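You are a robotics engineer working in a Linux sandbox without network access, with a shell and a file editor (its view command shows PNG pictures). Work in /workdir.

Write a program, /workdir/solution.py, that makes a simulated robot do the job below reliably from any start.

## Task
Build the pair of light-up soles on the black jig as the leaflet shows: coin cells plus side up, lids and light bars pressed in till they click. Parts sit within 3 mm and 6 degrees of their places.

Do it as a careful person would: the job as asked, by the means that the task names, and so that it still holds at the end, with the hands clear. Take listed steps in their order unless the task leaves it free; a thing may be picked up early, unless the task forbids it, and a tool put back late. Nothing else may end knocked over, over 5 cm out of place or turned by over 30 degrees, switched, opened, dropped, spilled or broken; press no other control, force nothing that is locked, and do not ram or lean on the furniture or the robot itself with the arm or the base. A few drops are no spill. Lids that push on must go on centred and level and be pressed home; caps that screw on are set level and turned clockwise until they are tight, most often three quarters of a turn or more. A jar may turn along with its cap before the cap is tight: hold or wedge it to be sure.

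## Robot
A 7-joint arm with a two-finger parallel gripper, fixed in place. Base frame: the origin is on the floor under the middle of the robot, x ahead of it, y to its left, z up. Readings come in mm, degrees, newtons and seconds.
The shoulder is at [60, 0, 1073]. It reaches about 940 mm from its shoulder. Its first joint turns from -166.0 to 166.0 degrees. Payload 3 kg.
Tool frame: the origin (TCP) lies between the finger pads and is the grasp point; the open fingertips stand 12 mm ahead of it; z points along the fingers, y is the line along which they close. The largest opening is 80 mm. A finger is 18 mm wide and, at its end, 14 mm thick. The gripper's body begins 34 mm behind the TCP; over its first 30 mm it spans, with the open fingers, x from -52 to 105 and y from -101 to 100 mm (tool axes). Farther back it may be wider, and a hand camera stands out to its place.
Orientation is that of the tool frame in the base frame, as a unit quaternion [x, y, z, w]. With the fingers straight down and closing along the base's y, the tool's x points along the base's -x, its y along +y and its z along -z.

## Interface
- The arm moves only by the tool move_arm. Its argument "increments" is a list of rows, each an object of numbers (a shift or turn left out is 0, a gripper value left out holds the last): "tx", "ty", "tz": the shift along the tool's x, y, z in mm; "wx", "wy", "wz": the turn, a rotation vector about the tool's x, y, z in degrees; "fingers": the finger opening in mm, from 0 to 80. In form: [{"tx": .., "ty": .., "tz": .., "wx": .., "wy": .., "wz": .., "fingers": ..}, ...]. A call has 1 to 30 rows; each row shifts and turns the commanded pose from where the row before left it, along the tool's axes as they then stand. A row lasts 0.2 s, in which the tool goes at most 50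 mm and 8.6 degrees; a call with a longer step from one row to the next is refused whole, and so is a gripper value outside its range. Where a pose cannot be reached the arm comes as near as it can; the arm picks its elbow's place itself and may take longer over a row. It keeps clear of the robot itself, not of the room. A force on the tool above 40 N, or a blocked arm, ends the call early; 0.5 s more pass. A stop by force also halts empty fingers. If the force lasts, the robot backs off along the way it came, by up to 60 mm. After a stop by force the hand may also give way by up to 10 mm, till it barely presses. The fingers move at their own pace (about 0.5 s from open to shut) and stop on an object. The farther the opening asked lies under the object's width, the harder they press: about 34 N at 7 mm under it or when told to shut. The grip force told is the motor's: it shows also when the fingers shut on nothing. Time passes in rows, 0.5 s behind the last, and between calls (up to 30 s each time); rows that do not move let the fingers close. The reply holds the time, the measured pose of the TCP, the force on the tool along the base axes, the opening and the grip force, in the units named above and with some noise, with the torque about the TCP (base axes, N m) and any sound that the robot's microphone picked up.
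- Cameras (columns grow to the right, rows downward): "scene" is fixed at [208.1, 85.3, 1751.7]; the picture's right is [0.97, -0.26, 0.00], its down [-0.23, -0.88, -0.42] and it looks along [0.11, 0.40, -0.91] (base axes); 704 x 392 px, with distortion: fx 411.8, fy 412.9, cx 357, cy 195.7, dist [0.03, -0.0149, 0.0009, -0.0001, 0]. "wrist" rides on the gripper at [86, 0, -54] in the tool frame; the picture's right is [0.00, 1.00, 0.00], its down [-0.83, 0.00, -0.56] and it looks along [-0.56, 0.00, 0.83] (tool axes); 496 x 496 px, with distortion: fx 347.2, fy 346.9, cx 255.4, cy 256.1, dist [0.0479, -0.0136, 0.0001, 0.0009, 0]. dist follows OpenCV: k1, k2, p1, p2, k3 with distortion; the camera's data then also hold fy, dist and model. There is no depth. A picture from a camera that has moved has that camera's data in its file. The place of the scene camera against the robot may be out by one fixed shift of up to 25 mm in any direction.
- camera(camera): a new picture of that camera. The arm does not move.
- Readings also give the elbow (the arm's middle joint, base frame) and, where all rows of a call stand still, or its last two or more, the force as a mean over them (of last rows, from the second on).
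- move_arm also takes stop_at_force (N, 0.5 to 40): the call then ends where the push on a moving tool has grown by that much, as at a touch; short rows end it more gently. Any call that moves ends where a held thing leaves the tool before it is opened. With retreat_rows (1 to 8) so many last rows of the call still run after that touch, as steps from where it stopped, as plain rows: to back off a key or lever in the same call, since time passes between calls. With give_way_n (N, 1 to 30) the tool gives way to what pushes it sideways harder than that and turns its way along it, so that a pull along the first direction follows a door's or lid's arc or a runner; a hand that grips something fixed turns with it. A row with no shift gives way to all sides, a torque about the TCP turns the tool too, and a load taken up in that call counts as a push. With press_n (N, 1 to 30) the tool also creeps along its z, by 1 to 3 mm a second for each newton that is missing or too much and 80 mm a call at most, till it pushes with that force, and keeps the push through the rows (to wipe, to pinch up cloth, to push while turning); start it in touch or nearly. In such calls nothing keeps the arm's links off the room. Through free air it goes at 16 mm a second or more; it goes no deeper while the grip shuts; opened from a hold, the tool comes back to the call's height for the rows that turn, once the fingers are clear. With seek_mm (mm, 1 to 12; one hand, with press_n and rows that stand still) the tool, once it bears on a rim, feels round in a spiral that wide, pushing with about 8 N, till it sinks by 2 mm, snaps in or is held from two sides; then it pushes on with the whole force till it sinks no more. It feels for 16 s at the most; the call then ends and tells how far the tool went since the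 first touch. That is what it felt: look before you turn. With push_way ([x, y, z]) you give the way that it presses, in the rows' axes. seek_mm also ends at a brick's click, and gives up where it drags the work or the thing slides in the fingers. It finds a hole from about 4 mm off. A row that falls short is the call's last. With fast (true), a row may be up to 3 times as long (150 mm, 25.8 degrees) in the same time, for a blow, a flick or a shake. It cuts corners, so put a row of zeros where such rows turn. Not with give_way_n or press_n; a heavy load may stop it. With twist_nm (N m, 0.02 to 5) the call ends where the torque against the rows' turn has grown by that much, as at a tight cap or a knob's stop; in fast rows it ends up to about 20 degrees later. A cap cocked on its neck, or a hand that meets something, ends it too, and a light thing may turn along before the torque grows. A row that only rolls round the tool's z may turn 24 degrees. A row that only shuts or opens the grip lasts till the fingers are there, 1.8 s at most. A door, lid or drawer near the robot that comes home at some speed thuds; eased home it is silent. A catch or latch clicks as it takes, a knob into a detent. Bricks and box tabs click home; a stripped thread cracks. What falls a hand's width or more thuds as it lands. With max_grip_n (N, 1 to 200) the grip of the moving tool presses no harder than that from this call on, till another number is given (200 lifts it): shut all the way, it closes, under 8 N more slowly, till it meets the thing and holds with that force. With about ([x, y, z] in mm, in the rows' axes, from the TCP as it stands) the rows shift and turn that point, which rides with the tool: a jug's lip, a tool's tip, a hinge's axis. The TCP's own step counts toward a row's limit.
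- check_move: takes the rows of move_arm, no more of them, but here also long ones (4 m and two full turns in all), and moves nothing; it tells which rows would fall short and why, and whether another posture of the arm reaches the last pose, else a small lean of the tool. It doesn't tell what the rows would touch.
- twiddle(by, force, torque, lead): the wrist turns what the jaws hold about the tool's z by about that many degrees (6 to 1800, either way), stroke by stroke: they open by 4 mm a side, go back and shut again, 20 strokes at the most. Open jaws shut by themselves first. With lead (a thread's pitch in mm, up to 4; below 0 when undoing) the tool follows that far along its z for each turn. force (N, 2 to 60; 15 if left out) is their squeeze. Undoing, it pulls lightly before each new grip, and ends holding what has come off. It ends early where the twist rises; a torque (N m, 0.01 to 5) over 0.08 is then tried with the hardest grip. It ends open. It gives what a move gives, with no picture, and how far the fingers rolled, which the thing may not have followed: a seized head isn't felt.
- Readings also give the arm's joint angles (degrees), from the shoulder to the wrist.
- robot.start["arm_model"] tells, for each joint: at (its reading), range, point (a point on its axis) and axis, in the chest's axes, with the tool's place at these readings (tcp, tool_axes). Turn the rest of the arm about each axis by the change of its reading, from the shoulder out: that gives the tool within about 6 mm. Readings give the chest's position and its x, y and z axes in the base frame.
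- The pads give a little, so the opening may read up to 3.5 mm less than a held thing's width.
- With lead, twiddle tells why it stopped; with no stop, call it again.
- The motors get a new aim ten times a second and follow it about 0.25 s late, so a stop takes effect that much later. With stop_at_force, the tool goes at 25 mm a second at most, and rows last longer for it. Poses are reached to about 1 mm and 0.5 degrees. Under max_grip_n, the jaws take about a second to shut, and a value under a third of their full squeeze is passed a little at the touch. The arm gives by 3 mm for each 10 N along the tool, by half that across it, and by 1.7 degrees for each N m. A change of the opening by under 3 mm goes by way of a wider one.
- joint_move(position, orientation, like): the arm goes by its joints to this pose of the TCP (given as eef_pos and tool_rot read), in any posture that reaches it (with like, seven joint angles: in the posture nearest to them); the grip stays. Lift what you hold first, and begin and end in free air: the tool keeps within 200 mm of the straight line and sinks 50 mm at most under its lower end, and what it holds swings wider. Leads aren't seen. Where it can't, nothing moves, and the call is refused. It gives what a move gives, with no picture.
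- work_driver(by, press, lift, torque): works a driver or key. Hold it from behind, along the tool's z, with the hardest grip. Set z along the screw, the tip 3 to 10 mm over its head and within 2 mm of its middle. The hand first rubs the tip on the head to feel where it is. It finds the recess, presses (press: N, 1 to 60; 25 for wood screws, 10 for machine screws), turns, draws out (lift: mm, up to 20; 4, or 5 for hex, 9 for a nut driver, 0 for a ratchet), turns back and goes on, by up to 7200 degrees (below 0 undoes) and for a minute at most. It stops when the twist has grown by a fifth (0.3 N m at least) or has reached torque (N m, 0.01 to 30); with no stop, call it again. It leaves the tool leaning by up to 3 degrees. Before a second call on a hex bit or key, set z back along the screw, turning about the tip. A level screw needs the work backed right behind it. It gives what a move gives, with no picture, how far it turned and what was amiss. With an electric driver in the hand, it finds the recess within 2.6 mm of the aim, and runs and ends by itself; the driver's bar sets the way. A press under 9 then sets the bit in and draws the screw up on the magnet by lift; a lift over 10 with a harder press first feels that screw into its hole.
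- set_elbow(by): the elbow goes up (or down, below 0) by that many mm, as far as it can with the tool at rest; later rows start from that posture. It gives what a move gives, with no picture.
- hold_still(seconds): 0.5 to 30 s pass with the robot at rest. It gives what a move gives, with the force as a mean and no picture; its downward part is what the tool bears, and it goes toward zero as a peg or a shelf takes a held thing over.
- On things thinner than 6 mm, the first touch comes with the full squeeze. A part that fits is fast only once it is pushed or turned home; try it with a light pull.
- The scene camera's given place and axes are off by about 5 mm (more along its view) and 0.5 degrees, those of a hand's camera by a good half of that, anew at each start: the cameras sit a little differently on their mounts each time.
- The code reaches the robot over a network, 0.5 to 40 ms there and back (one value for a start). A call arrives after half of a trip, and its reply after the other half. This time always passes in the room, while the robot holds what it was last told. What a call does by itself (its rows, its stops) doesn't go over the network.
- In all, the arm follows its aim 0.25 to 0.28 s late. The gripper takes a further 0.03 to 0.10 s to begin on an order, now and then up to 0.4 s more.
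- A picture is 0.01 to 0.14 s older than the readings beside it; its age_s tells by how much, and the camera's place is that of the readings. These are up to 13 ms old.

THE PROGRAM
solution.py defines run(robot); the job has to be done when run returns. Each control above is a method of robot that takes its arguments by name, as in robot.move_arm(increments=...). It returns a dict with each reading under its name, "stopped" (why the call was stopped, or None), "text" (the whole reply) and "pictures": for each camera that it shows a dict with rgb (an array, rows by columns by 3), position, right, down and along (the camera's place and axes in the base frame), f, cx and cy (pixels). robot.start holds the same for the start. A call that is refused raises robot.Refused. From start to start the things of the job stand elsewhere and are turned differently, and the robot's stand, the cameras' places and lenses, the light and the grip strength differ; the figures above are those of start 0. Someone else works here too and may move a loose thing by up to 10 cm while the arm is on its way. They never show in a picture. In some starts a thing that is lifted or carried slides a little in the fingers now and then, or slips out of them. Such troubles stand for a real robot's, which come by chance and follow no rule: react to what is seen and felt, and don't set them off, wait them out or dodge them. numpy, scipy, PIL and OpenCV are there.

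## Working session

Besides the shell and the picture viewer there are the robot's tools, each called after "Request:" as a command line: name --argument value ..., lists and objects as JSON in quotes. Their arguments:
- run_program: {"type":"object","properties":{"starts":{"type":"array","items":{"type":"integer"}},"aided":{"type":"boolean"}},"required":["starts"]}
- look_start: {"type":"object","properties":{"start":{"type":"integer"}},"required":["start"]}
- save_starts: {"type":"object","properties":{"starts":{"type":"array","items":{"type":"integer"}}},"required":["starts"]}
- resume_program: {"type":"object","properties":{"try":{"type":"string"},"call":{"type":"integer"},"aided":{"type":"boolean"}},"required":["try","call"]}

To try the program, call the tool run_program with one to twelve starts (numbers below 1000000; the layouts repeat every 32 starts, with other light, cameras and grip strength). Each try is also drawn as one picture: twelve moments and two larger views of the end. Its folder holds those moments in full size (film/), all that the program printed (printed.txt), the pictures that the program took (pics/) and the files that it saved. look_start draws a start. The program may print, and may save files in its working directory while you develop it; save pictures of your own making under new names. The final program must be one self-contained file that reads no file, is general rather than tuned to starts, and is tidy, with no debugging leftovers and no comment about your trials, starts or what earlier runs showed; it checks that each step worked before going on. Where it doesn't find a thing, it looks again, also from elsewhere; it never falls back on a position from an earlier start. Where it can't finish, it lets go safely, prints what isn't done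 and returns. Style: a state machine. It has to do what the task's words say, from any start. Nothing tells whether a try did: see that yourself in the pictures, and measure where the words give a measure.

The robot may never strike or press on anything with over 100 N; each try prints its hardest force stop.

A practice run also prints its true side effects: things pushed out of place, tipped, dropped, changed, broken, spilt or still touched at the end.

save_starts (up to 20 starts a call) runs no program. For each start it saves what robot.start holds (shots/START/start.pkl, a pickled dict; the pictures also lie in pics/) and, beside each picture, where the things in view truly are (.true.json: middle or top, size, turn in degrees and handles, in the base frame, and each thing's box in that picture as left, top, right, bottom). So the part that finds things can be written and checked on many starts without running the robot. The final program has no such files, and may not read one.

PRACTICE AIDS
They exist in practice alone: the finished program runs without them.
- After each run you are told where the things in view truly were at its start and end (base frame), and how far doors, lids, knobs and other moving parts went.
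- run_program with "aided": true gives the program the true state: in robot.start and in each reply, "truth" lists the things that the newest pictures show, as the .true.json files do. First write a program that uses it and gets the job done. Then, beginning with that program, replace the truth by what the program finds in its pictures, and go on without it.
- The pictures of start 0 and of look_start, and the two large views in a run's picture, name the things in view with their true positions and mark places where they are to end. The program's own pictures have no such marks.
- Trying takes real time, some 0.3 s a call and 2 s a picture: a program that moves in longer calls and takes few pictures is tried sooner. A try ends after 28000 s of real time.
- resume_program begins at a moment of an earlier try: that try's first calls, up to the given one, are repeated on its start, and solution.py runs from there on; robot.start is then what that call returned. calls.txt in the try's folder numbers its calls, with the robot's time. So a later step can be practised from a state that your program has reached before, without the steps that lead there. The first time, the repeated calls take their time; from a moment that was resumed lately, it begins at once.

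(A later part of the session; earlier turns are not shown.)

```bash
cd /workdir && cat src/h_job.py
```

```text
# ---------------------------------------------------------------- the job

ROUGH_JIG_HEIGHT = 750.0
HOVER, CARRY_HEIGHT = 58.0, 50.0
HOPS = ((0, 0), (0, 0.5), (0, -0.4), (-0.7, 0), (0.7, 0), (0, 1.2), (0, -1.2), (-0.7, 0.7), (0.7, 0.7),
        (0, 2.2), (0, -2.2), (1.7, 0), (-1.7, 0))
MOST_STATES = 120


class GiveUp(Exception):
    """The job cannot go on."""


class Setback(Exception):
    """The step in hand went wrong and has to be taken up anew."""


def level_axes(pose):
    return level((0, 0, 0), yaw_of(pose))[:3, :3]


class Job:
    """The state machine. A state is a method that returns the next one.

    part: the part being worked on; held: its pose in the tool's frame while it is in the fingers.
    clues: places where it may be if it is lost; shunned: grasps of it that have failed.
    """

    def __init__(self, robot):
        self.robot, self.arm = robot, Arm(robot)
        self.plan = leaflet()
        self.steps = list(self.plan)
        self.room = self.table_tint = None
        self.views = []
        self.part = self.grasp = self.held = self.turn = None
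        self.clues, self.shunned = [], []
        self.inspections = [30, -45, 60, 0]

    def run(self):
        state = self.locate_jig
        try:
            while state:
                if self.steps:
                    self.step.effort += 1
                    if self.step.effort > MOST_STATES:
                        raise GiveUp(f"the {self.step.name} would not go in")
                try:
                    state = state()
                except Setback as trouble:
                    print(f"{self.step.name}: {trouble}")
                    note("!!", trouble)
                    state = self.recover
        except (GiveUp, self.robot.Refused) as reason:
            self.withdraw()
            print(f"Stopped: {reason}. Not done: {', '.join(step.name for step in self.steps) or 'the last check'}.")

    # ---- the step in hand

    @property
    def step(self):
        return self.steps[0]

    @property
    def base(self):
        return self.step.on.part if self.step.on else self.room.jig

    @property
    def seat(self):
        return self.base.pose @ self.step.offset

    @property
    def seated_tool(self):
        """The tool's pose with the held part on its seat."""
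        return self.seat @ self.turn @ inverse(self.held)

    # ---- moving and looking

    def travel(self, goal, fingers=None):
        arm = self.arm
        if self.held is None:
            arm.raise_elbow()
        if self.room is None or self.room.bench is None:
            poses = arm.arc(arm.aim, goal)
        elif self.held is None:
            poses = self.room.route(goal, max(arm.opening, fingers or 0))
        else:
            poses = self.room.route(goal, arm.opening, apply(self.held, self.part.kind.hull[::3]), 25)
        path = [arm.aim] + poses
        stopped = arm.follow(poses, fingers)
        self.check_hold(path)
        if stopped:
            raise (Setback if self.room and self.room.parts and self.steps else GiveUp)(stopped)

    def rise(self, height):
        """Brings the fingertips, or the foot of what they hold, up to a height over the table."""
        arm = self.arm
        low = arm.aim[2, 3] - FINGERTIP if self.held is None else self.part.kind.lowest(arm.aim @ self.held)
        if low < self.room.table + height - 1:
            arm.ease(shifted(arm.aim, (self.room.table + height - low) * UP), step=10)

    def check_hold(self, path=()):
        """Raises a setback if the part has left the fingers, which shows a few rows late on a path."""
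        if self.held is not None and abs(self.arm.opening + 1 - self.grasp.width) > min(3.5, 0.6 * self.grasp.width):
            tool = self.arm.tool
            if path:
                tool = path[max(0, np.argmin([np.linalg.norm(pose - tool) for pose in path]) - 2)]
            self.clues.insert(0, apply(tool @ self.held, self.part.kind.middle))
            if self.arm.opening < 1.5:
                self.held = None
            raise Setback("it slipped from the fingers" if self.held is None else "it turned in the fingers")

    def release(self):
        self.part.pose, self.held = self.arm.tool @ self.held, None
        self.clues.insert(0, self.part.middle)
        self.arm.let_go()

    def look(self):
        view = self.arm.look()
        if self.table_tint is not None:
            view.sort_colours(self.table_tint)
        return view

    def look_at(self, target, *ways):
        """Pictures of a place, one for each (turn, slant, distance) that can be had."""
        views = []
        for way in ways:
            pose = self.room.vantage(target, *way)
            if pose is not None:
                self.travel(pose, fingers=80)
                views.append(self.look())
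        return views

    def shades(self, kind, middle):
        """The boxes of the parts that may hide one of this kind at this point."""
        return [(part.pose, part.kind.low, part.kind.high - UP * (part.kind is CASE)) for part in self.room.parts
                if 1 < np.linalg.norm(part.middle - middle) < part.kind.radius + kind.radius + 30]

    def track(self, part, views):
        """Brings a resting part's pose up to date; returns whether the pictures show it there."""
        kind = part.kind
        shape = kind.seated if part.base else kind.shape
        shades = self.shades(kind, part.middle) if shape is kind.shape else []
        if self.held is not None:
            shades.append((views[0].tool @ self.held, self.part.kind.low - 1, self.part.kind.high + 1))
        slack = (1.5, 1.5, 0.02, 0.02, 0.02, 3 if shape is kind.shape and kind.period else 0.01)
        guesses = [part.pose] + search(shape, [part.pose], lattice(3, 0, 0.75), views, shades)
        pose, support = max((fit(shape, guess, views, slack, (3, 2, 1.5), shades=shades) for guess in guesses),
                            key=lambda result: result[1])
        if support < 0.7 and shape is kind.shape and not kind.is_sole:
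            pose, support = max((pose, support), fit(shape.silhouette(), pose, views, slack, (2, 1.5), shades=shades),
                                key=lambda result: result[1])
        note("track", kind, pose, support, (inverse(part.pose) @ pose)[:2, 3], yaw_of(inverse(part.pose) @ pose))
        if support > 0.55:
            self.room.relocate(part, pose)
        return support > 0.55

    def track_sole(self, view):
        """Follows the sole being worked on, which has some play between the jig's pins."""
        for part in self.base.stack:
            if part.kind.is_sole and unit(view.eye - self.seat[:3, 3])[2] > 0.5:
                self.track(part, [view])

    def has_slid(self, view):
        """Brings the held part's pose up to date; returns whether it has moved in the fingers."""
        kind, pose, axes = self.part.kind, view.tool @ self.held, level_axes(view.tool)
        outline = kind.shape if kind.is_sole else kind.shape.silhouette()
        still = fit(outline, pose, [view], (0.05, 0.05, 0.05, 0.2, 0.2, 0.2), (2, 1.5), axes)[1]
        still = max(still, fit(kind.shape, pose, [view], (0.05, 0.05, 0.05, 0.2, 0.2, 0.2), (2, 1.5), axes)[1])
        note("in hand", kind, pose, still)
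        if still > 0.6:
            return False
        pivot = apply(view.tool, (0, 0, FINGERTIP - 3))
        swung = [about(pivot, frame(turn=angle * view.tool[:3, 1])) @ pose for angle in range(-44, 45, 4)]
        guesses = search(kind.shape, swung, grid((0,), (0,), np.arange(-11, 1.1, 0.5)), [view])[:4]
        fits = [fit(kind.shape, guess, [view], (0.05, 0.05, 2, 0.5, 4, 0.5), (3, 2, 1.5), axes)[0] for guess in guesses]
        moved, support = max((fit(outline, guess, [view], np.full(6, 0.01), (1.5,)) for guess in fits),
                             key=lambda result: result[1] * (touch_area(kind, inverse(result[0]) @ view.tool) > 0))
        note("maybe slid", kind, moved, support, (apply(moved, self.part.kind.middle) - apply(pose, self.part.kind.middle)) @ axes, turn_of(moved @ inverse(pose)) @ axes)
        if support < max(0.7, still + 0.25):
            return False
        note("!! slid")
        self.held = inverse(view.tool) @ moved
        return True

    # ---- states: getting to know the table

    def locate_jig(self):
        arm = self.arm
        home = at_height(arm.aim, max(arm.aim[2, 3], ROUGH_JIG_HEIGHT + 340))
        arm.move(home, fingers=80)
        for swing in (0, -55, -110, 40):
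            self.travel(level(arm.shoulder, swing) @ level(-arm.shoulder) @ home)
            views = [View(picture) for picture in self.robot.start["pictures"].values()] if swing == 0 else [arm.overview(), arm.look()]
            jig, score = max((find_jig(view, ROUGH_JIG_HEIGHT) for view in views), key=lambda result: result[1])
            if score > 0.3:
                self.room = Room(arm, jig)
                self.views = self.look_at(jig[:3, 3], (0, 25, 420))
                jig, score = find_jig(self.views[0], ROUGH_JIG_HEIGHT) if self.views else (None, 0)
            if score > 0.3:
                self.room, view = Room(arm, jig), self.views[0]
                ring = np.vstack([rectangle(JIG_SIDE + more, JIG_SIDE + more, step=4)[0] for more in (30, 50, 70)])
                ring = apply(self.room.jig.pose, lifted(ring, 0))
                self.table_tint = np.median(view.colours(view.project(ring[view.sees(ring)]), view.tint), 0)
                view.sort_colours(self.table_tint)
                return self.survey
        raise GiveUp("the jig is nowhere to be seen")

    def sweep(self, turn=0, slant=10):
        """Pictures of the table round the jig."""
        return [view for x, y in ((290, -130), (290, 130), (0, 130), (0, -150), (-290, -130), (-290, 130))
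                for view in self.look_at(apply(self.room.jig.pose, (x, y, 0)), (turn, slant, 390))]

    def survey(self):
        self.views += self.sweep()
        self.room.chart(self.views)
        for x, y in ((-470, 110), (-470, -150), (470, -150), (470, 110)):
            place = apply(self.room.jig.pose, (x, y, 0))
            if self.room.bench.edge_distance(place) > 0:
                self.views += self.look_at(place, (0, 5, 390))
        return self.calibrate_camera

    def calibrate_camera(self):
        arm, jig = self.arm, shifted(self.room.jig.pose, JIG_THICK * UP)
        for more in (0, 25):
            views = self.look_at(jig[:3, 3], *[(turn, slant, distance + more) for turn, slant, distance in (
                (0, 10, 250), (-85, 34, 220), (-40, 50, 190), (0, 40, 170), (45, 50, 190), (90, 34, 220), (125, 12, 250))])
            arm.learn_mount()
            found, arm.mount_error, misfit = calibrate(self.views[:1] + views, shifted(jig, arm.reading_shift))
            note("calibrated", misfit, found[:3, 3] - arm.reading_shift)
            if misfit < 0.25:
                self.views = [arm.correct(view) for view in self.views + views]
                self.room = Room(arm, shifted(found, -arm.reading_shift))
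                return self.take_stock
        raise GiveUp("the hand camera's pictures of the jig do not agree")

    def take_stock(self):
        """Lists the parts on the table; while some are missing, looks it over from another side."""
        room = self.room
        for other_side in ((55, 26), (-55, 26), None):
            views = [view for view in self.views if view.eye[2] > room.table + 240]
            room.parts = [Part(kind, pose) for kind, count in KIT.items()
                          for pose in identify(kind, views, room.jig.pose, 520)[:count]]
            complete = len(room.parts) == sum(KIT.values())
            room.parts += [Part(CELL, shifted(part.pose, POST_TOP * UP)) for part in room.parts if part.kind is BOARD]
            room.chart(self.views)
            note("stock" if complete or not other_side else "!! short", len(room.parts))
            if complete or not other_side:
                return self.choose
            self.views += self.sweep(*other_side)

    # ---- states: one step of the leaflet

    def choose(self):
        loose = [part for part in self.room.parts if part.kind is self.step.kind and not part.built_in]
        loose.sort(key=lambda part: gap(part.pose, self.seat))
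        for part in [self.part] if self.part in loose else loose:
            self.part, self.clues = part, [part.middle]
            self.grasp = choose_grasp(self.room, part, self.seat, self.base, self.shunned)
            if self.grasp:
                note("==", self.step.name, self.part.pose[:3, 3], "pitch", 180 - tilt_of(part.pose @ self.grasp.tool), "twist", self.arm.twist(self.part.pose @ self.grasp.tool), "width", self.grasp.width)
                return self.approach
        if not loose:
            return self.seek
        self.step.misses += 1
        raise (Setback if self.step.misses < 3 else GiveUp)(f"the fingers cannot get at the {self.step.kind.name}")

    def approach(self):
        part, planned = self.part, self.part.pose
        self.travel(self.arm.drawn_in(shifted(planned @ self.grasp.tool, HOVER * UP)), fingers=self.grasp.opening)
        if not self.track(part, [self.look()]):
            raise Setback("it is not where it was")
        moved = gap(planned, part.pose) > 4 or abs(yaw_of(part.pose @ inverse(planned))) > 6
        return self.choose if moved else self.pick

    def pick(self):
        arm, part = self.arm, self.part
        tool = part.pose @ self.grasp.tool
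        self.shunned.append(tool)
        arm.ease(shifted(tool, 26 * UP), step=8)
        if arm.home_in(shifted(tool, 5 * UP), 0.8, step=4, stop_at_force=4.0):
            raise Setback("the hand met something on its way down")
        arm.ease(tool, step=2.5, stop_at_force=4.0)
        if arm.tool[2, 3] - tool[2, 3] > 0.1 * part.kind.size[2]:
            arm.ease(shifted(tool, -0.2 * UP), stop_at_force=4.0)
        note("at", (inverse(tool) @ arm.tool)[:3, 3])
        arm.grip(0)
        if abs(arm.opening + 1 - self.grasp.width) > min(2.5, 0.5 * self.grasp.width):
            arm.grip(self.grasp.opening)
            raise Setback("the fingers did not get it")

        # The fingers have centred and squared the part; the picture shows where it now stands.
        view, planned = self.look(), self.grasp.held
        self.held = shifted(planned, (inverse(view.tool) @ tool)[:3, 3] * (1, 0, 1))
        pose, axes = view.tool @ self.held, level_axes(view.tool)
        lean = 2 if tilt_of(part.pose) > 1 or not part.kind.period else 0.1
        slack = ((1, 0.7, 0.3, lean, lean, 1.5) if part.kind.is_sole else
                 (0.15, 0.03, 1, lean, lean, 0.3) if part.kind is PAD else (0.5, 0.03, 0.3, lean, lean, 0.3))
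        way = UP / 2 if part.kind is PAD else axes[:, 0]
        other = search(part.kind.shape, [pose], np.outer(np.arange(-5, 5.1, 0.5), way), [view])[0]
        fits = [fit(part.kind.shape, guess, [view], slack, (3, 2, 1.5), axes) for guess in (pose, other)]
        pose, support = fits[int(fits[1][1] > fits[0][1] + 0.12)]
        if support > 0.5:
            self.held = inverse(view.tool) @ pose
        note("gripped", part.kind, pose, arm.opening, support, self.held[:3, 3] - planned[:3, 3])
        self.room.parts.remove(part)
        part.base = None
        if self.near_seat(part.pose):
            # It only needs shifting, and a lid that has caught its case must not draw it out.
            self.turn = level((0, 0, 0), round(yaw_of(inverse(self.seat) @ part.pose) / (part.kind.period or 1)) * (part.kind.period or 1))
            self.shunned.pop()
            return self.insert
        self.rise(max(CARRY_HEIGHT, part.kind.lowest(part.pose) - self.room.table + 15))
        self.check_hold()
        self.shunned.pop()
        return self.carry

    def carry(self):
        ways = seatings(self.room, self.part.kind, self.held, self.grasp.width, self.seat, self.base)
        if not ways:
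            return self.set_down
        self.turn = inverse(self.seat) @ ways[0][1]
        self.travel(at_height(ways[0][1], self.room.table + CARRY_HEIGHT) @ inverse(self.held))
        view = self.look()
        if self.has_slid(view):
            return self.carry
        self.track_sole(view)
        return self.insert

    def insert(self):
        """Lowers the part into its place; where it meets a rim, lifts it and tries a little aside."""
        arm, part, step = self.arm, self.part, self.step
        arm.heard = ""
        arm.ease(shifted(self.seated_tool, (step.depth + 4) * UP))
        for aside in HOPS:
            self.check_hold()
            view = self.look()
            if self.has_slid(view):
                self.rise(CARRY_HEIGHT)
                return self.carry
            self.track_sole(view)
            tool = shifted(self.seated_tool, level_axes(self.seat) @ (*aside, 0))
            # The fingertips stop short of a deep pocket's rim, and the part drops the rest of the way.
            foot = protrusion(self.held)
            short = max(step.rim - foot + np.clip(foot / 2, 0.3, 0.7), -2.0 * step.clicks)
            blocked = False
            for height in sorted({step.depth + 1, max(step.rim + 1, 3)}, reverse=True):
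                blocked = blocked or arm.home_in(shifted(tool, max(height, short) * UP), 0.35, step=1.5, stop_at_force=3.5)
            blocked = blocked or arm.ease(shifted(tool, short * UP), step=1, give=2.0, stop_at_force=5.0)
            self.check_hold()
            left = arm.tool[2, 3] - tool[2, 3] - max(short, 0)
            note("down", (inverse(self.seat) @ arm.tool @ self.held)[:3, 3], "left", left, bool(blocked), arm.force, arm.heard)
            if arm.heard or left < 1.2:
                self.release()
                arm.ease(shifted(arm.aim, 25 * UP), step=10)
                self.room.parts.append(part)
                return self.check
            note("!! hop")
            arm.ease(shifted(arm.aim, 2.5 * UP))
        self.rise(CARRY_HEIGHT)
        return self.set_down

    def near_seat(self, pose):
        """Whether a part lies upright at its seat, if not yet all the way in."""
        miss, period = inverse(self.seat) @ pose, self.step.kind.period
        return (np.hypot(*miss[:2, 3]) < 3 and miss[2, 3] < self.step.depth + 1 and tilt_of(miss) < 11
                and (not period or abs(wrap(yaw_of(miss), period)) < 6))

    def pressing_pose(self):
        """The tool's pose with the shut fingers on the seated part."""
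        kind = self.step.kind
        top = (0, kind.grip_y, max(kind.size[2], self.step.depth) + FINGERTIP)
        return min((self.seat @ hand_pose(top, heading) for heading in (90, 270)),
                   key=lambda pose: abs(self.arm.twist(pose) - EASY_TWIST))

    def hover(self):
        """Brings the shut fingers over the seat and returns a picture from there."""
        self.travel(shifted(self.pressing_pose(), 45 * UP), fingers=0)
        view = self.look()
        self.track_sole(view)
        return view

    def check(self):
        part, step = self.part, self.step
        part.pose, part.base = self.seat, self.base
        view = self.hover()
        if not self.track(part, [view]) or (part.kind is CELL and not looks_right(CELL, part.pose, [view])):
            raise Setback("it does not lie in its place")
        step.placings += 1
        if part.kind.is_sole and gap(part.pose, self.seat) > (1.4 if step.placings < 3 else 2.4):
            return self.choose
        if gap(part.pose, self.seat) > 2.5:
            raise Setback("it lies beside its place")
        return self.press

    def press(self):
        arm, part, step, tool = self.arm, self.part, self.step, self.pressing_pose()
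        arm.ease(shifted(tool, 10 * UP), step=10)
        arm.ease(shifted(tool, -3 * UP), step=1.5, stop_at_force=3.0)
        for force in (12.0, 25.0) if step.clicks else (4.0, 10.0):
            arm.follow([arm.aim] * 4, rest=0, press_n=force)
            proud = arm.tool[2, 3] - tool[2, 3]
            note("pressed", force, proud, arm.heard)
            if proud > 4 or (proud < 0.7 and (arm.heard or force > 20 or not step.clicks)):
                break
        arm.ease(shifted(tool, 25 * UP), step=10)
        if abs(proud) > 0.7:
            step.jammed = True
            raise Setback("it does not go home")
        if part.kind is not CASE and not part.kind.is_sole:
            part.pose = self.seat
        part.base, part.built_in, step.part = self.base, True, part
        self.steps.pop(0)
        self.part, self.clues, self.shunned = None, [], []
        return self.choose if self.steps else self.inspect

    def inspect(self):
        """A last look at all that shows of the work; what is out of place is done again."""
        room, turn = self.room, self.inspections.pop()
        views = self.look_at(room.jig.middle + SOLE_TOP * UP, (turn + 40, 20, 250), (turn, 8, 260))
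        for step in self.plan:
            part = step.part
            seat = (step.on.part if step.on else room.jig).pose @ step.offset
            if step.kind in (CASE, CELL):
                continue
            seen = self.track(part, views)
            note("final", step.name, (inverse(seat) @ part.pose)[:2, 3])
            if seen and gap(part.pose, seat) < 2.4:
                continue
            self.steps, self.part, self.clues = [step], part, [part.middle]
            if not self.inspections or (step.kind.is_sole and not seen):
                raise GiveUp(f"the last look does not show the {step.name} in its place")
            return self.centre_sole if step.kind.is_sole else self.recover
        print("Both soles are built.")
        return None

    def centre_sole(self):
        """Slides a built sole, which the work on it has shifted, back onto its outline."""
        arm, sole = self.arm, self.part
        grasp = choose_grasp(self.room, sole, self.seat, self.base)
        if grasp:
            tool = sole.pose @ grasp.tool
            note("!! centre sole")
            self.travel(shifted(tool, 45 * UP), fingers=grasp.opening)
            if not arm.home_in(tool, 0.5, step=4, stop_at_force=4.0):
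                arm.grip(0)
                arm.home_in(at_height(self.seat @ grasp.tool, arm.aim[2, 3]), 0.4, step=1, stop_at_force=8.0)
                self.room.relocate(sole, self.seat)
                arm.let_go()
            self.rise(CARRY_HEIGHT)
        self.steps = []
        return self.inspect

    # ---- states: when something has gone amiss

    def set_down(self):
        """Lays the held part on a free spot of the table, to be taken anew."""
        arm, room, kind = self.arm, self.room, self.part.kind
        self.check_hold()
        tool = free_spot(room, kind, self.held, arm.opening)
        if tool is None:
            raise GiveUp(f"there is no room to lay the {kind.name} down")
        note("!! set down", tool[:3, 3], 180 - tilt_of(tool))
        self.travel(shifted(tool, 40 * UP))
        self.lay_down()
        self.clues = self.clues[:1]
        return self.choose if self.examine(self.part.middle) else self.seek

    def lay_down(self):
        """Lowers what is held till it touches, and lets go."""
        arm = self.arm
        arm.ease(at_height(arm.aim, self.room.table), step=2, stop_at_force=3.0)
        self.release()
        self.rise(CARRY_HEIGHT)

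    def recover(self):
        room, part = self.room, self.part
        self.rise(CARRY_HEIGHT)
        if self.held is not None:
            self.grasp.width = self.arm.opening + 1
            return self.set_down
        if part in room.parts:
            gone = (part, room.board_under(part) if part.kind is CELL else None)
            room.parts = [other for other in room.parts if other not in gone]
        return self.seek

    def seek(self):
        """Looks for a part that is not among the known ones: at the clues first, then all over the table."""
        room = self.room
        clues = self.clues or [room.jig.middle]
        others = [place for place in apply(room.jig.pose, grid(range(-440, 441, 220), (-190, 0, 190), (0,)))
                  if room.bench.edge_distance(place + 60 * unit(room.jig.middle - place)) > 0]
        searched = []
        for place in clues + sorted(others, key=lambda place: np.linalg.norm(place - clues[0])):
            place = np.array([*place[:2], room.table])
            if all(np.linalg.norm(place - other) > 70 for other in searched):
                searched.append(place)
                views = self.look_for_part(place, (-45, 26, 280), (0, 6, 290), (50, 26, 280))
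                if views and any(self.examine(middle) for middle in self.sightings(views, place, 170)):
                    jammed, self.step.jammed = self.step.jammed, False
                    if jammed or not self.near_seat(self.part.pose):
                        return self.choose
                    self.hover()
                    return self.press
        raise GiveUp(f"no {self.step.kind.name} is to be found")

    def look_for_part(self, target, *ways):
        """Pictures in which the known parts no longer count as having the missing one's colour."""
        views, kind = self.look_at(target, *ways), self.step.kind
        for view in views:
            for part in self.room.parts:
                if kind.colour and part.kind.colour == kind.colour:
                    view.paint(view.masks[kind.colour], apply(part.pose, part.kind.hull), 0)
        return views

    def sightings(self, views, place, half):
        """The middles at which pictures of a place may show the missing part, the likeliest first."""
        room, kind = self.room, self.step.kind
        table = level((*place[:2], room.table))
        if kind is CELL:
            room.parts += [Part(BOARD, pose) for pose in identify(BOARD, views, table, half)
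                           if room.board_under(Part(CELL, pose)) is None]
        rated = [(score, apply(pose, kind.middle)) for z in (0, 10, 21, 32) if kind.colour
                 for score, pose in spots(kind, views, shifted(table, z * UP), half)]
        if kind in (CELL, CASE):
            # Their colours do not set them off from the jig.
            places = apply(table, lattice(half, 0, 1.5 if kind is CELL else 2.5))
            places[:, 2] = room.ground(places)
            places = places[(places[:, 2] > room.table) | (kind is CELL)]
            for middle in comb(kind, views, places) if len(places) else ():
                pose, support = locate(kind, views, middle)
                if support > 0.55:
                    rated.append((support - 0.2, apply(pose, kind.middle)))
        known = [part for part in room.parts if part.kind.colour == kind.colour]
        tried = []
        for score, middle in sorted(rated, key=lambda pair: -pair[0]):
            if (all(part.distance(middle) > 3 for part in known) and all(np.linalg.norm(middle - other) > 25 for other in tried)
                    and room.bench.distance(np.array([*middle[:2], room.table + 30])) > 0
                    and room.bench.edge_distance(middle) > 0 and middle[2] > room.ground(middle) - 8 and len(tried) < 4):
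                tried.append(middle)
                note("sighting", score, apply(inverse(room.jig.pose), middle))
                yield middle

    def examine(self, middle):
        """Takes a close look at a place; if the missing part is there, it becomes the one being worked on."""
        room, kind = self.room, self.step.kind
        distance = 150 + 1.2 * kind.radius
        views = self.look_for_part(middle, (55, 35, distance), (0, 10, distance + 20), (-55, 35, distance))
        shades = self.shades(kind, middle)
        middle = next(self.sightings(views, middle, kind.radius + 30), middle) if views else middle
        pose, support = locate(kind, views, middle, shades)
        if support < 0.8:
            pose, support = locate(kind, views, middle, shades, leaning=True)
        note("examined", support, *([apply(inverse(room.jig.pose) @ pose, kind.middle), tilt_of(pose)] if support else []))
        if support < 0.6 or any(part.kind is kind and part.built_in and part.distance(apply(pose, kind.middle)) < 2.5
                                for part in room.parts):
            return False
        self.part = Part(kind, settle(kind, pose, support, views, room.ground(apply(pose, kind.middle)), shades))
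        note("found", apply(inverse(room.jig.pose), self.part.middle), tilt_of(self.part.pose))
        room.parts = [part for part in room.parts if part.kind is not kind or part.built_in
                      or np.linalg.norm(part.middle - self.part.middle) > 6] + [self.part]
        if room.bench.distance(self.part.middle) < 2:
            room.bench.clear(self.part)
        return True

    def withdraw(self):
        """Ends the work early: lays down what is held and lifts the hand clear."""
        if self.held is not None:
            self.lay_down()
        if self.room:
            self.rise(2 * CARRY_HEIGHT)


def run(robot):
    Job(robot).run()
```

```bash
cd /workdir && cat src/a_geom.py src/b_shapes.py src/b_zkit.py src/e_arm.py
```

```text
from copy import copy
from functools import lru_cache

import cv2
import numpy as np
from scipy.interpolate import CubicSpline
from scipy.ndimage import gaussian_filter1d
from scipy.optimize import least_squares
from scipy.spatial.transform import Rotation

# ---------------------------------------------------------------- geometry
# Lengths are in mm, angles in degrees; a pose is a 4 x 4 matrix.

UP = np.array([0.0, 0.0, 1.0])


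def frame(place=(0, 0, 0), turn=(0, 0, 0)):
    """The pose with this origin and rotation vector."""
    pose = np.eye(4)
    pose[:3, :3] = cv2.Rodrigues(np.radians(np.asarray(turn, float)))[0]
    pose[:3, 3] = place
    return pose


def level(place, yaw=0.0):
    return frame(place, (0, 0, yaw))


def inverse(pose):
    return np.linalg.inv(pose)


def apply(pose, points):
    return np.asarray(points, float) @ pose[:3, :3].T + pose[:3, 3]


def shifted(pose, by):
    return frame(by) @ pose


def at_height(pose, z):
    return shifted(pose, (0, 0, z - pose[2, 3]))


def turn_of(pose):
    return Rotation.from_matrix(pose[:3, :3]).as_rotvec(degrees=True)


def yaw_of(pose):
    return np.degrees(np.arctan2(-pose[0, 1], pose[1, 1]))


def tilt_of(pose):
    return np.degrees(np.arccos(np.clip(pose[2, 2], -1, 1)))


def wrap(angle, period=360.0):
    return (angle + period / 2) % period - period / 2


def unit(vectors):
    return vectors / (np.linalg.norm(vectors, axis=-1, keepdims=True) + 1e-12)


def gap(a, b):
    """The level distance between the origins of two poses."""
    return float(np.hypot(*(a[:2, 3] - b[:2, 3])))


def lifted(points, z):
    points = np.asarray(points, float)
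    return np.concatenate([points, np.full(points.shape[:-1] + (1,), float(z))], -1)


def grid(xs, ys, zs):
    return np.stack(np.meshgrid(xs, ys, zs), -1).reshape(-1, 3).astype(float)


def lattice(aside, up, step):
    """Shifts of up to so much aside and up or down."""
    flat, upright = (step * np.arange(-round(reach / step), round(reach / step) + 1) for reach in (aside, up))
    return grid(flat, flat, upright)


def turn_between(a, b):
    """The least turn that takes one direction to another, as a pose."""
    axis = np.cross(a, b)
    return frame(turn=unit(axis) * np.degrees(np.arctan2(np.linalg.norm(axis), np.dot(a, b))))


def about(point, turn):
    """A turn (a pose) about a point."""
    return frame(point) @ turn @ frame(-np.asarray(point))


def behind_box(eye, points, low, high):
    """Which of the points a box hides from the eye."""
    way = np.ascontiguousarray((points - eye).T) + 1e-9
    a, b = (low - eye)[:, None] / way, (high - eye)[:, None] / way
    enter, leave = np.minimum(a, b).max(0), np.maximum(a, b).min(0)
    return (enter < leave) & (enter < 1) & (leave > 0)


# ---------------------------------------------------------------- shapes


def rectangle(width, length, middle=(0, 0), step=1.0, corner=1.0):
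    """Points and anticlockwise tangents along a rectangle, short of its corners."""
    corners = np.array([(-1, -1), (1, -1), (1, 1), (-1, 1)]) * (width / 2, length / 2) + middle
    points, tangents = [], []
    for a, b in zip(corners, np.roll(corners, -1, 0)):
        side, way = np.linalg.norm(b - a), unit(b - a)
        for s in np.linspace(corner, side - corner, max(3, int(side / step))):
            points.append(a + s * way)
            tangents.append(way)
    return np.array(points), np.array(tangents)


def circle(diameter, middle=(0, 0), step=1.0):
    angle = np.linspace(0, 2 * np.pi, int(np.pi * diameter / step), endpoint=False)
    out = np.c_[np.cos(angle), np.sin(angle)]
    return out * diameter / 2 + middle, out[:, ::-1] * (-1, 1)


def smooth_loop(knots, count):
    curve = CubicSpline(np.arange(len(knots) + 1), np.vstack([knots, knots[:1]]), bc_type="periodic")
    at = np.linspace(0, len(knots), count, endpoint=False)
    return curve(at), unit(curve(at, 1))


class Shape:
    """A part's edges as points, each with its tangent and the normals of the two faces there."""

    def __init__(self):
        self.points, self.tangents, self.face_a, self.face_b = (np.zeros((0, 3)) for _ in range(4))
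        self.crisp = np.zeros(0, bool)
        self.solids = []

    def _add(self, points, tangents, face_a, face_b, crisp):
        for name, rows in zip(("points", "tangents", "face_a", "face_b"), (points, tangents, face_a, face_b)):
            setattr(self, name, np.vstack([getattr(self, name), np.broadcast_to(rows, points.shape)]))
        self.crisp = np.r_[self.crisp, np.full(len(points), crisp)]
        return self

    def mark(self, loop, z, facing=UP):
        """A print or a pocket's rim on a level face."""
        return self._add(lifted(loop[0], z), lifted(loop[1], 0), facing, facing, True)

    def loft(self, loop_at, profile, crisp=()):
        """A body with this profile of (inset, height), from its foot up.

        The rims whose numbers are in crisp also show inside the body's outline.
        """
        steps = np.vstack([(-1, 0), unit(np.diff(np.array(profile, float), axis=0)), (1, 0)])
        for number, (inset, z) in enumerate(profile):
            points, tangents = loop_at(inset)
            out = np.cross(lifted(tangents, 0), UP)
            below, above = (out * rise + UP * run for run, rise in steps[number:number + 2])
            self._add(lifted(points, z), lifted(tangents, 0), below, above, number in crisp)
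        return self

    def disc(self, diameter, profile, crisp=()):
        return self.loft(lambda inset: circle(diameter - 2 * inset), profile, crisp)

    def block(self, width, length, profile, crisp=(), blunt=0.2):
        self.loft(lambda inset: rectangle(width - 2 * inset, length - 2 * inset), profile, crisp)
        full = [z for inset, z in profile if inset == 0]
        heights = np.arange(min(full) + 0.7, max(full) - 0.6, 1.0)
        for sx in (-1, 1):
            for sy in (-1, 1):
                corner = (sx * (width / 2 - blunt), sy * (length / 2 - blunt), 0)
                self._add(heights[:, None] * UP + corner, UP, (sx, 0, 0), (0, sy, 0), False)
        self.solids.append((np.array([-width / 2, -length / 2, min(full)]) + 0.25,
                            np.array([width / 2, length / 2, max(full)]) - 0.25))
        return self

    def silhouette(self):
        """The same shape without the edges inside its outline, which the light may wipe out."""
        plain = copy(self)
        plain.crisp = np.zeros_like(self.crisp)
        return plain

    def visible(self, pose, view, shades=()):
        """Edges that show clearly: those of the outline, and crisp ones between two well-seen faces."""
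        eye = apply(inverse(pose), view.eye)
        to_eye = unit(eye - self.points)
        a, b = (self.face_a * to_eye).sum(1), (self.face_b * to_eye).sum(1)
        seen = (np.maximum(a, b) > 0) & ((np.minimum(a, b) <= 0) | (self.crisp & (np.minimum(a, b) > 0.25)))
        for low, high in self.solids:
            seen &= ~behind_box(eye, self.points, low, high)
            seen &= self.crisp | ~behind_box(eye, self.points - 60 * to_eye, low, high)
        points = apply(pose, self.points)
        for where, low, high in shades:
            to_box = inverse(where)
            seen &= ~behind_box(apply(to_box, view.eye), apply(to_box, points), low, high)
        return seen & view.sees(points)


# ---------------------------------------------------------------- the kit
# A part's frame lies in the middle of its foot, y along its length (a sole's toe is ahead).
# The jig's frame lies in the middle of its top face.

JIG_SIDE, JIG_THICK = 222.0, 10.0
SOLE_SEAT = 51.4
RIGHT_OUTLINE = np.array([
    (-1.90, -88.94), (6.60, -88.13), (14.46, -85.23), (20.83, -79.31), (25.14, -70.66),
    (27.18, -59.29), (27.41, -45.64), (27.39, -31.57), (27.95, -17.86), (29.96, -4.20),
    (32.50, 9.65), (34.83, 23.51), (35.53, 36.54), (34.15, 48.65), (30.94, 60.42), (25.65, 71.72),
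    (17.48, 81.38), (6.80, 87.01), (-4.13, 88.95), (-14.22, 87.39), (-23.06, 81.64),
    (-29.67, 72.14), (-33.45, 60.61), (-35.19, 48.53), (-35.33, 36.49), (-33.55, 23.68),
    (-30.52, 9.88), (-27.84, -4.03), (-26.74, -17.83), (-26.89, -31.57), (-27.41, -45.67),
    (-27.43, -59.24), (-25.85, -70.39), (-22.20, -78.62), (-16.80, -84.30), (-9.93, -87.46)])


def sole_outline(side, count=120):
    """side: -1 for the left sole, 1 for the right one."""
    return smooth_loop((RIGHT_OUTLINE * (side, 1))[::side], count)


OUTLINES = (np.vstack([sole_outline(side)[0] + (side * SOLE_SEAT, 0) for side in (-1, 1)]),
            np.vstack([sole_outline(side)[1] for side in (-1, 1)]))
# Strokes of the letters L and R and of the caption, with their widths.
JIG_PRINT = [([(-58, 10), (-58, -11), (-43, -11)], 5),
             ([(42, -11), (42, 10), (57, 9), (57, 1), (50, -1), (59, -11)], 5),
             ([(-41, -104), (41, -104)], 4)]
PINS = [(-72.9, -89.0), (-31.5, -89.2), (-92.7, 42.3), (-12.2, 31.9), (-80.5, 78.7), (-26.2, 87.1),
        (72.9, -89.0), (31.5, -89.2), (93.5, 33.8), (12.0, 41.9), (80.5, 78.7), (26.2, 87.1)]
HEEL, OUTER_SLOT, INNER_SLOT, FOREFOOT = np.array([(0.1, -58.5), (16.55, -6.7), (-16.35, -6.7), (-1.4, 45.1)])
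SOLE_TOP, POST_TOP = 22.0, 17.0


class Kind:
    """A kind of part.

    period: the turn after which it looks the same (0: round).
    grip: where the fingertips take it, as (y, height over its foot, width there).
    seated: the edges to go by once it is built in, where they are not its usual ones.
    """

    def __init__(self, name, colour, size, period, grip=(0, 0, 0), shape=None, outline=None, seated=None):
        self.name, self.colour, self.period = name, colour, period
        self.shape, self.seated, self.is_sole = shape, seated or shape, outline is not None
        self.size = np.array(size, float)
        self.grip_y, self.grip_z, self.grip_width = grip
        self.middle = self.size * UP / 2
        self.low, self.high = self.middle - self.size / 2, self.middle + self.size / 2
        self.outline = (outline or (rectangle(*size[:2], step=3, corner=0) if period else circle(size[0], step=2)))[0]
        self.hull = np.vstack([lifted(self.outline, 0), lifted(self.outline, size[2])])
        self.radius = np.linalg.norm(self.outline, axis=1).max()
        self.rim = int(self.radius) + 30
        inside = np.zeros((4 * self.rim + 1, 4 * self.rim + 1), np.uint8)
        cv2.fillPoly(inside, [np.round(2 * (self.outline + self.rim)).astype(np.int32)], 1)
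        self.field = (cv2.distanceTransform(1 - inside, cv2.DIST_L2, 5) - cv2.distanceTransform(inside, cv2.DIST_L2, 5)) / 2

    def aside(self, local):
        """How far points in its frame lie outside its outline."""
        near = np.clip(local[..., :2], -self.rim, self.rim)
        cell = np.round(2 * (near + self.rim)).astype(int)
        return self.field[cell[..., 1], cell[..., 0]] + np.linalg.norm(local[..., :2] - near, axis=-1)

    def lowest(self, pose):
        return apply(pose, self.hull)[:, 2].min()


def sole_kind(name, side):
    shape, mirror = Shape(), (side, 1)
    for rim in (rectangle(30.3, 36.2, HEEL * mirror), rectangle(10.0, 44.9, OUTER_SLOT * mirror),
                rectangle(10.0, 44.9, INNER_SLOT * mirror), circle(39.1, FOREFOOT * mirror), sole_outline(side)):
        shape.mark(rim, SOLE_TOP)
    return Kind(name, "white", (71, 178.6, SOLE_TOP), 360, (-22, 11.5, 58), shape, sole_outline(side))


def bar_kind(colour):
    shape = Shape().block(8.9, 43.7, [(2.0, 0), (0, 1.7), (0, 12.1), (0.85, 12.9)])
    for y in (-14, 0, 14):
        shape.mark(rectangle(4.3, 4.3, (0, y)), 13.3)
    return Kind(colour + " light bar", colour, (8.9, 43.7, 13.3), 180, (0, 5, 8.9), shape)


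JIG = Kind("jig", "black", (JIG_SIDE, JIG_SIDE, JIG_THICK), 360)
PIN = Kind("pin", None, (8, 8, 13), 0)
SOLES = {-1: sole_kind("left sole", -1), 1: sole_kind("right sole", 1)}
CASE = Kind("battery case", "black", (28.7, 34.7, 15.6), 180, (0, 5, 28.7),
            Shape().block(28.66, 34.65, [(1.16, 0), (0, 1.73), (0, 10.76)])
            .block(24.96, 31.25, [(0, 9.76), (0, 14.2), (0.9, 15.56)]).mark(circle(21.24), 15.56),
            seated=Shape().mark(circle(21.24), 15.56).mark(circle(7.93, step=0.4), 11.95))
CELL = Kind("coin cell", None, (20, 20, 3.1), 0, (0, 0.6, 20),
            Shape().disc(20.0, [(0, 0.78), (0, 3.1)], crisp=(1,)))
BOARD = Kind("parts board", "wood", (39.5, 59.1, 7.6), 180,
             shape=Shape().block(39.5, 59.1, [(0, 0.55), (0, 7.6)], crisp=(1,)))
LID = Kind("battery lid", "yellow", (28.9, 34.8, 8.5), 180, (0, 3.0, 28.9),
           Shape().block(28.87, 34.8, [(0, 0), (0, 8.5)], crisp=(0, 1)).mark(rectangle(25.6, 31.6), 0, -UP))
RED_BAR, BLUE_BAR = bar_kind("red"), bar_kind("blue")
PAD = Kind("forefoot pad", "green", (38, 38, 11.7), 0, (0, 4, 38),
           Shape().disc(38.0, [(1.44, 0), (0, 2.5), (0, 9.7), (0.22, 10.0), (10, 11.3)], crisp=(0,)))
KIT = {SOLES[-1]: 1, SOLES[1]: 1, CASE: 2, BOARD: 2, LID: 2, RED_BAR: 2, BLUE_BAR: 2, PAD: 2}


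class Step:
    """One part of the leaflet's plan: it goes into the part of the step 'on', its foot at this offset.

    depth: how far it sinks from where it may first touch; rim: how deep its foot ends under the fingers' level.
    """

    def __init__(self, kind, side, on, place, height, clicks=False, depth=None):
        self.kind, self.on, self.clicks = kind, on, clicks
        self.offset = level((place[0] * side, place[1], height))
        self.name = kind.name if on is None else f"{kind.name} in the {SOLES[side].name}"
        self.rim = on.kind.size[2] - height if on else 0.0
        self.depth = depth or self.rim
        self.part = None
        self.effort, self.placings, self.misses, self.jammed = 0, 0, 0, False


def leaflet():
    """The steps in their order, each for the left and then the right sole."""
    sides = []
    for side in (-1, 1):
        sole = Step(SOLES[side], side, None, (SOLE_SEAT, 0), JIG_THICK, depth=PIN.size[2])
        case = Step(CASE, side, sole, HEEL, 8.7)
        sides.append([sole, case, Step(CELL, side, case, (0, 0), 12.0),
                      Step(LID, side, sole, HEEL, 20.0, clicks=True, depth=4.3),
                      Step(RED_BAR, side, sole, OUTER_SLOT, 13.9, clicks=True),
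                      Step(BLUE_BAR, side, sole, INNER_SLOT, 13.9, clicks=True),
                      Step(PAD, side, sole, FOREFOOT, 15.7)])
    return [step for pair in zip(*sides) for step in pair]


# ---------------------------------------------------------------- the arm

FINGERTIP, RELEASE = 12.0, 8.0
TWIST_RANGE, LEAST_BEND = (-100.0, 208.0), -12.0


def hand_pose(place, heading, pitch=0.0):
    """Fingers down, the camera looking toward heading; pitch swings the fingers that way."""
    return level(place, heading) @ frame(turn=(0, 180 - pitch, 0))


class Arm:
    """Moves and pictures. aim is the pose that the tool scatters about, as judged from the readings."""

    def __init__(self, robot):
        self.robot = robot
        self.reading = robot.start
        self.heard = ""
        self.aim, self.samples = self.tool, 1
        model = robot.start["arm_model"]
        joints = np.array(model["point"], float)
        self.shoulder = np.array(robot.start["chest position"]) + joints[1]
        self.upper_arm, self.forearm = np.linalg.norm(joints[[1, 5]] - joints[3], axis=1)
        self.span = self.upper_arm + self.forearm
        wrist = (joints[5] - model["tcp"]) @ self.tool[:3, :3]
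        self.wrist_aside, self.wrist_back = np.hypot(*wrist[:2]), -wrist[2]
        self.pairs = [(self.tool, camera_pose(robot.start["pictures"]["wrist"]))]
        self.mount_error = np.eye(4)
        self.learn_mount()

    @property
    def tool(self):
        return frame(self.reading["eef_pos"], Rotation.from_quat(self.reading["tool_rot"]).as_rotvec(degrees=True))

    @property
    def opening(self):
        return self.reading["opening"]

    @property
    def force(self):
        return np.array(self.reading["contact_force"], float)

    def learn_mount(self):
        """Splits the camera's told poses into a place on the tool and a fixed shift of the readings."""
        rows = np.vstack([np.c_[tool[:3, :3], np.eye(3)] for tool, _ in self.pairs] + [0.4 * np.eye(6)[3:]])
        sides = np.hstack([told[:3, 3] - tool[:3, 3] for tool, told in self.pairs] + [np.zeros(3)])
        place, self.reading_shift = np.linalg.lstsq(rows, sides, rcond=None)[0].reshape(2, 3)
        turns = Rotation.from_matrix([tool[:3, :3].T @ told[:3, :3] for tool, told in self.pairs])
        self.mount = frame(place, turns.mean().as_rotvec(degrees=True))

    def correct(self, view):
        told = shifted(view.told, -self.reading_shift)
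        view.pose, view.tool = told @ self.mount_error, told @ inverse(self.mount)
        return view

    def look(self):
        view = View(self.robot.camera(camera="wrist")["pictures"]["wrist"], opening=self.opening)
        self.pairs.append((self.tool, view.told))
        return self.correct(view)

    def overview(self):
        return View(self.robot.camera(camera="scene")["pictures"]["scene"])

    def bearing(self, place):
        return np.degrees(np.arctan2(place[1] - self.shoulder[1], place[0] - self.shoulder[0]))

    def twist(self, pose):
        """The hand's heading against the arm's, in the turn that the wrist can take."""
        middle = np.mean(TWIST_RANGE)
        return wrap(yaw_of(pose) - self.bearing(pose[:3, 3]) - middle) + middle

    def wrist(self, pose):
        axis = pose[:3, 2]
        back = pose[:3, 3] - self.wrist_back * axis
        inward = self.shoulder - back
        return back + self.wrist_aside * unit(inward - axis * (inward @ axis))

    def bend(self, pose):
        """How far the hand points down from the line of the forearm, with the elbow up."""
        way = self.wrist(pose) - self.shoulder
        length, out = np.linalg.norm(way), unit(way * (1, 1, 0))
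        corner = np.arccos(min(1, (length ** 2 + self.forearm ** 2 - self.upper_arm ** 2) / (2 * length * self.forearm)))
        return np.degrees(np.arctan2(way @ out, -way[2]) - corner - np.arctan2(pose[:3, 2] @ out, -pose[2, 2]))

    def reaches(self, pose, spare=11.0):
        return (0.36 * self.span < np.linalg.norm(self.wrist(pose) - self.shoulder) < self.span - spare
                and TWIST_RANGE[0] < self.twist(pose) < TWIST_RANGE[1] and self.bend(pose) > LEAST_BEND)

    def drawn_in(self, pose, by=0.0):
        """The pose moved toward the robot by so much where there is room, and as far as its reach demands."""
        out = (pose[:3, 3] - self.shoulder) * (1, 1, 0)
        beyond = np.linalg.norm(self.wrist(pose) - self.shoulder) - (self.span - 11.0)
        return shifted(pose, -unit(out) * max(0, min(by, np.linalg.norm(out) - 400), 1.1 * beyond))

    def view_pose(self, target, heading, slant, distance):
        """The tool's pose from which the camera faces a target, slant degrees off the vertical."""
        along = self.mount[:3, 2]
        pose = hand_pose((0, 0, 0), heading, slant + np.degrees(np.arctan2(along[0], along[2])))
        return shifted(pose, target - apply(pose, self.mount[:3, 3] + distance * along))

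    def arc(self, start, end, step=45.0):
        """Poses from start to end that swing round the shoulder and keep the wrist in its range."""
        ends = np.array([(self.bearing(p[:3, 3]), np.hypot(*(p[:2, 3] - self.shoulder[:2])), p[2, 3], self.twist(p))
                         for p in (start, end)])
        leans = [level((0, 0, 0), -yaw_of(p)) @ shifted(p, -p[:3, 3]) for p in (start, end)]
        lean = turn_of(inverse(leans[0]) @ leans[1])
        swing, out, up, twist = ends[1] - ends[0]
        length = np.linalg.norm([np.radians(swing) * ends[:, 1].max(), out, up])
        count = int(max(length / step, (abs(swing + twist) + np.linalg.norm(lean)) / 8.2)) + 1
        poses = []
        for share in np.linspace(0, 1, count + 1)[1:]:
            bearing, radius, z, twist = ends[0] + share * (ends[1] - ends[0])
            poses.append(self.drawn_in(level((*self.shoulder[:2], z), bearing) @ level((radius, 0, 0), twist)
                                       @ leans[0] @ frame(turn=share * lean)))
        return poses[:-1] + [end]

    @staticmethod
    def line(start, end, step=45.0):
        way, turn = end[:3, 3] - start[:3, 3], turn_of(inverse(start) @ end)
        count = int(max(np.linalg.norm(way) / step, np.linalg.norm(turn) / 8.2)) + 1
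        return [shifted(start, share * way) @ frame(turn=share * turn) for share in np.linspace(0, 1, count + 1)[1:]]

    def send(self, rows, **options):
        """Runs rows; returns why they were stopped, or None."""
        for first in range(0, len(rows), 30):
            self.reading = self.robot.move_arm(increments=rows[first:first + 30], **options)
            self.heard += str(self.reading.get("heard") or "")
            if self.reading["stopped"]:
                break
        return self.reading["stopped"]

    def follow(self, poses, fingers=None, rest=1, **options):
        """Takes the tool through these poses; returns why it was stopped, or None."""
        rows = []
        for before, after in zip([self.aim] + poses, poses):
            step = inverse(before) @ after
            rows.append(dict(zip(("tx", "ty", "tz", "wx", "wy", "wz"), map(float, [*step[:3, 3], *turn_of(step)]))))
        if fingers is not None:
            rows[0]["fingers"] = float(fingers)
        stopped = self.send(rows + [{"tz": 0.0}] * rest, **options)
        miss = inverse(poses[-1]) @ self.tool
        if not stopped and "press_n" not in options and np.linalg.norm(miss[:3, 3]) > 12:
            stopped = "the arm fell short"
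        steady = "give_way_n" in options and "press_n" not in options and not stopped
        self.samples = min(self.samples + 1, 3) if steady else 1
        self.aim = poses[-1] @ frame(miss[:3, 3] / self.samples, turn_of(miss) / self.samples)
        return stopped

    def move(self, pose, step=45.0, **options):
        return self.follow(self.line(self.aim, pose, step), **options)

    def ease(self, pose, step=6.0, give=12.0, **options):
        """A short, yielding move for work close to things."""
        return self.move(pose, step, rest=0, give_way_n=give, **options)

    def home_in(self, pose, within, **options):
        """Eases to a pose until the tool stands right over it."""
        for _ in range(7):
            stopped = self.ease(pose, **options)
            if stopped or gap(self.tool, pose) < within:
                break
        return stopped

    def raise_elbow(self):
        """Brings back an elbow that has swung aside, before it takes the joints to their ends."""
        joints = self.reading["joint angles"]
        if abs(joints[2]) > 34 and joints[5] > 35 and -170 < joints[6] < 60:
            self.reading = self.robot.set_elbow(by=150)
            self.aim, self.samples = self.tool, 1
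            note("elbow", np.array(joints), np.array(self.reading["joint angles"]))

    def grip(self, *openings):
        self.send([{"fingers": float(np.clip(opening, 0, 80))} for opening in openings] + [{"tz": 0.0}])

    def let_go(self):
        """Opens the fingers by stages, so that they do not flick what they held."""
        self.grip(*(self.opening + np.array([-3.5, 0, 3.5, RELEASE + 0.8])))
```

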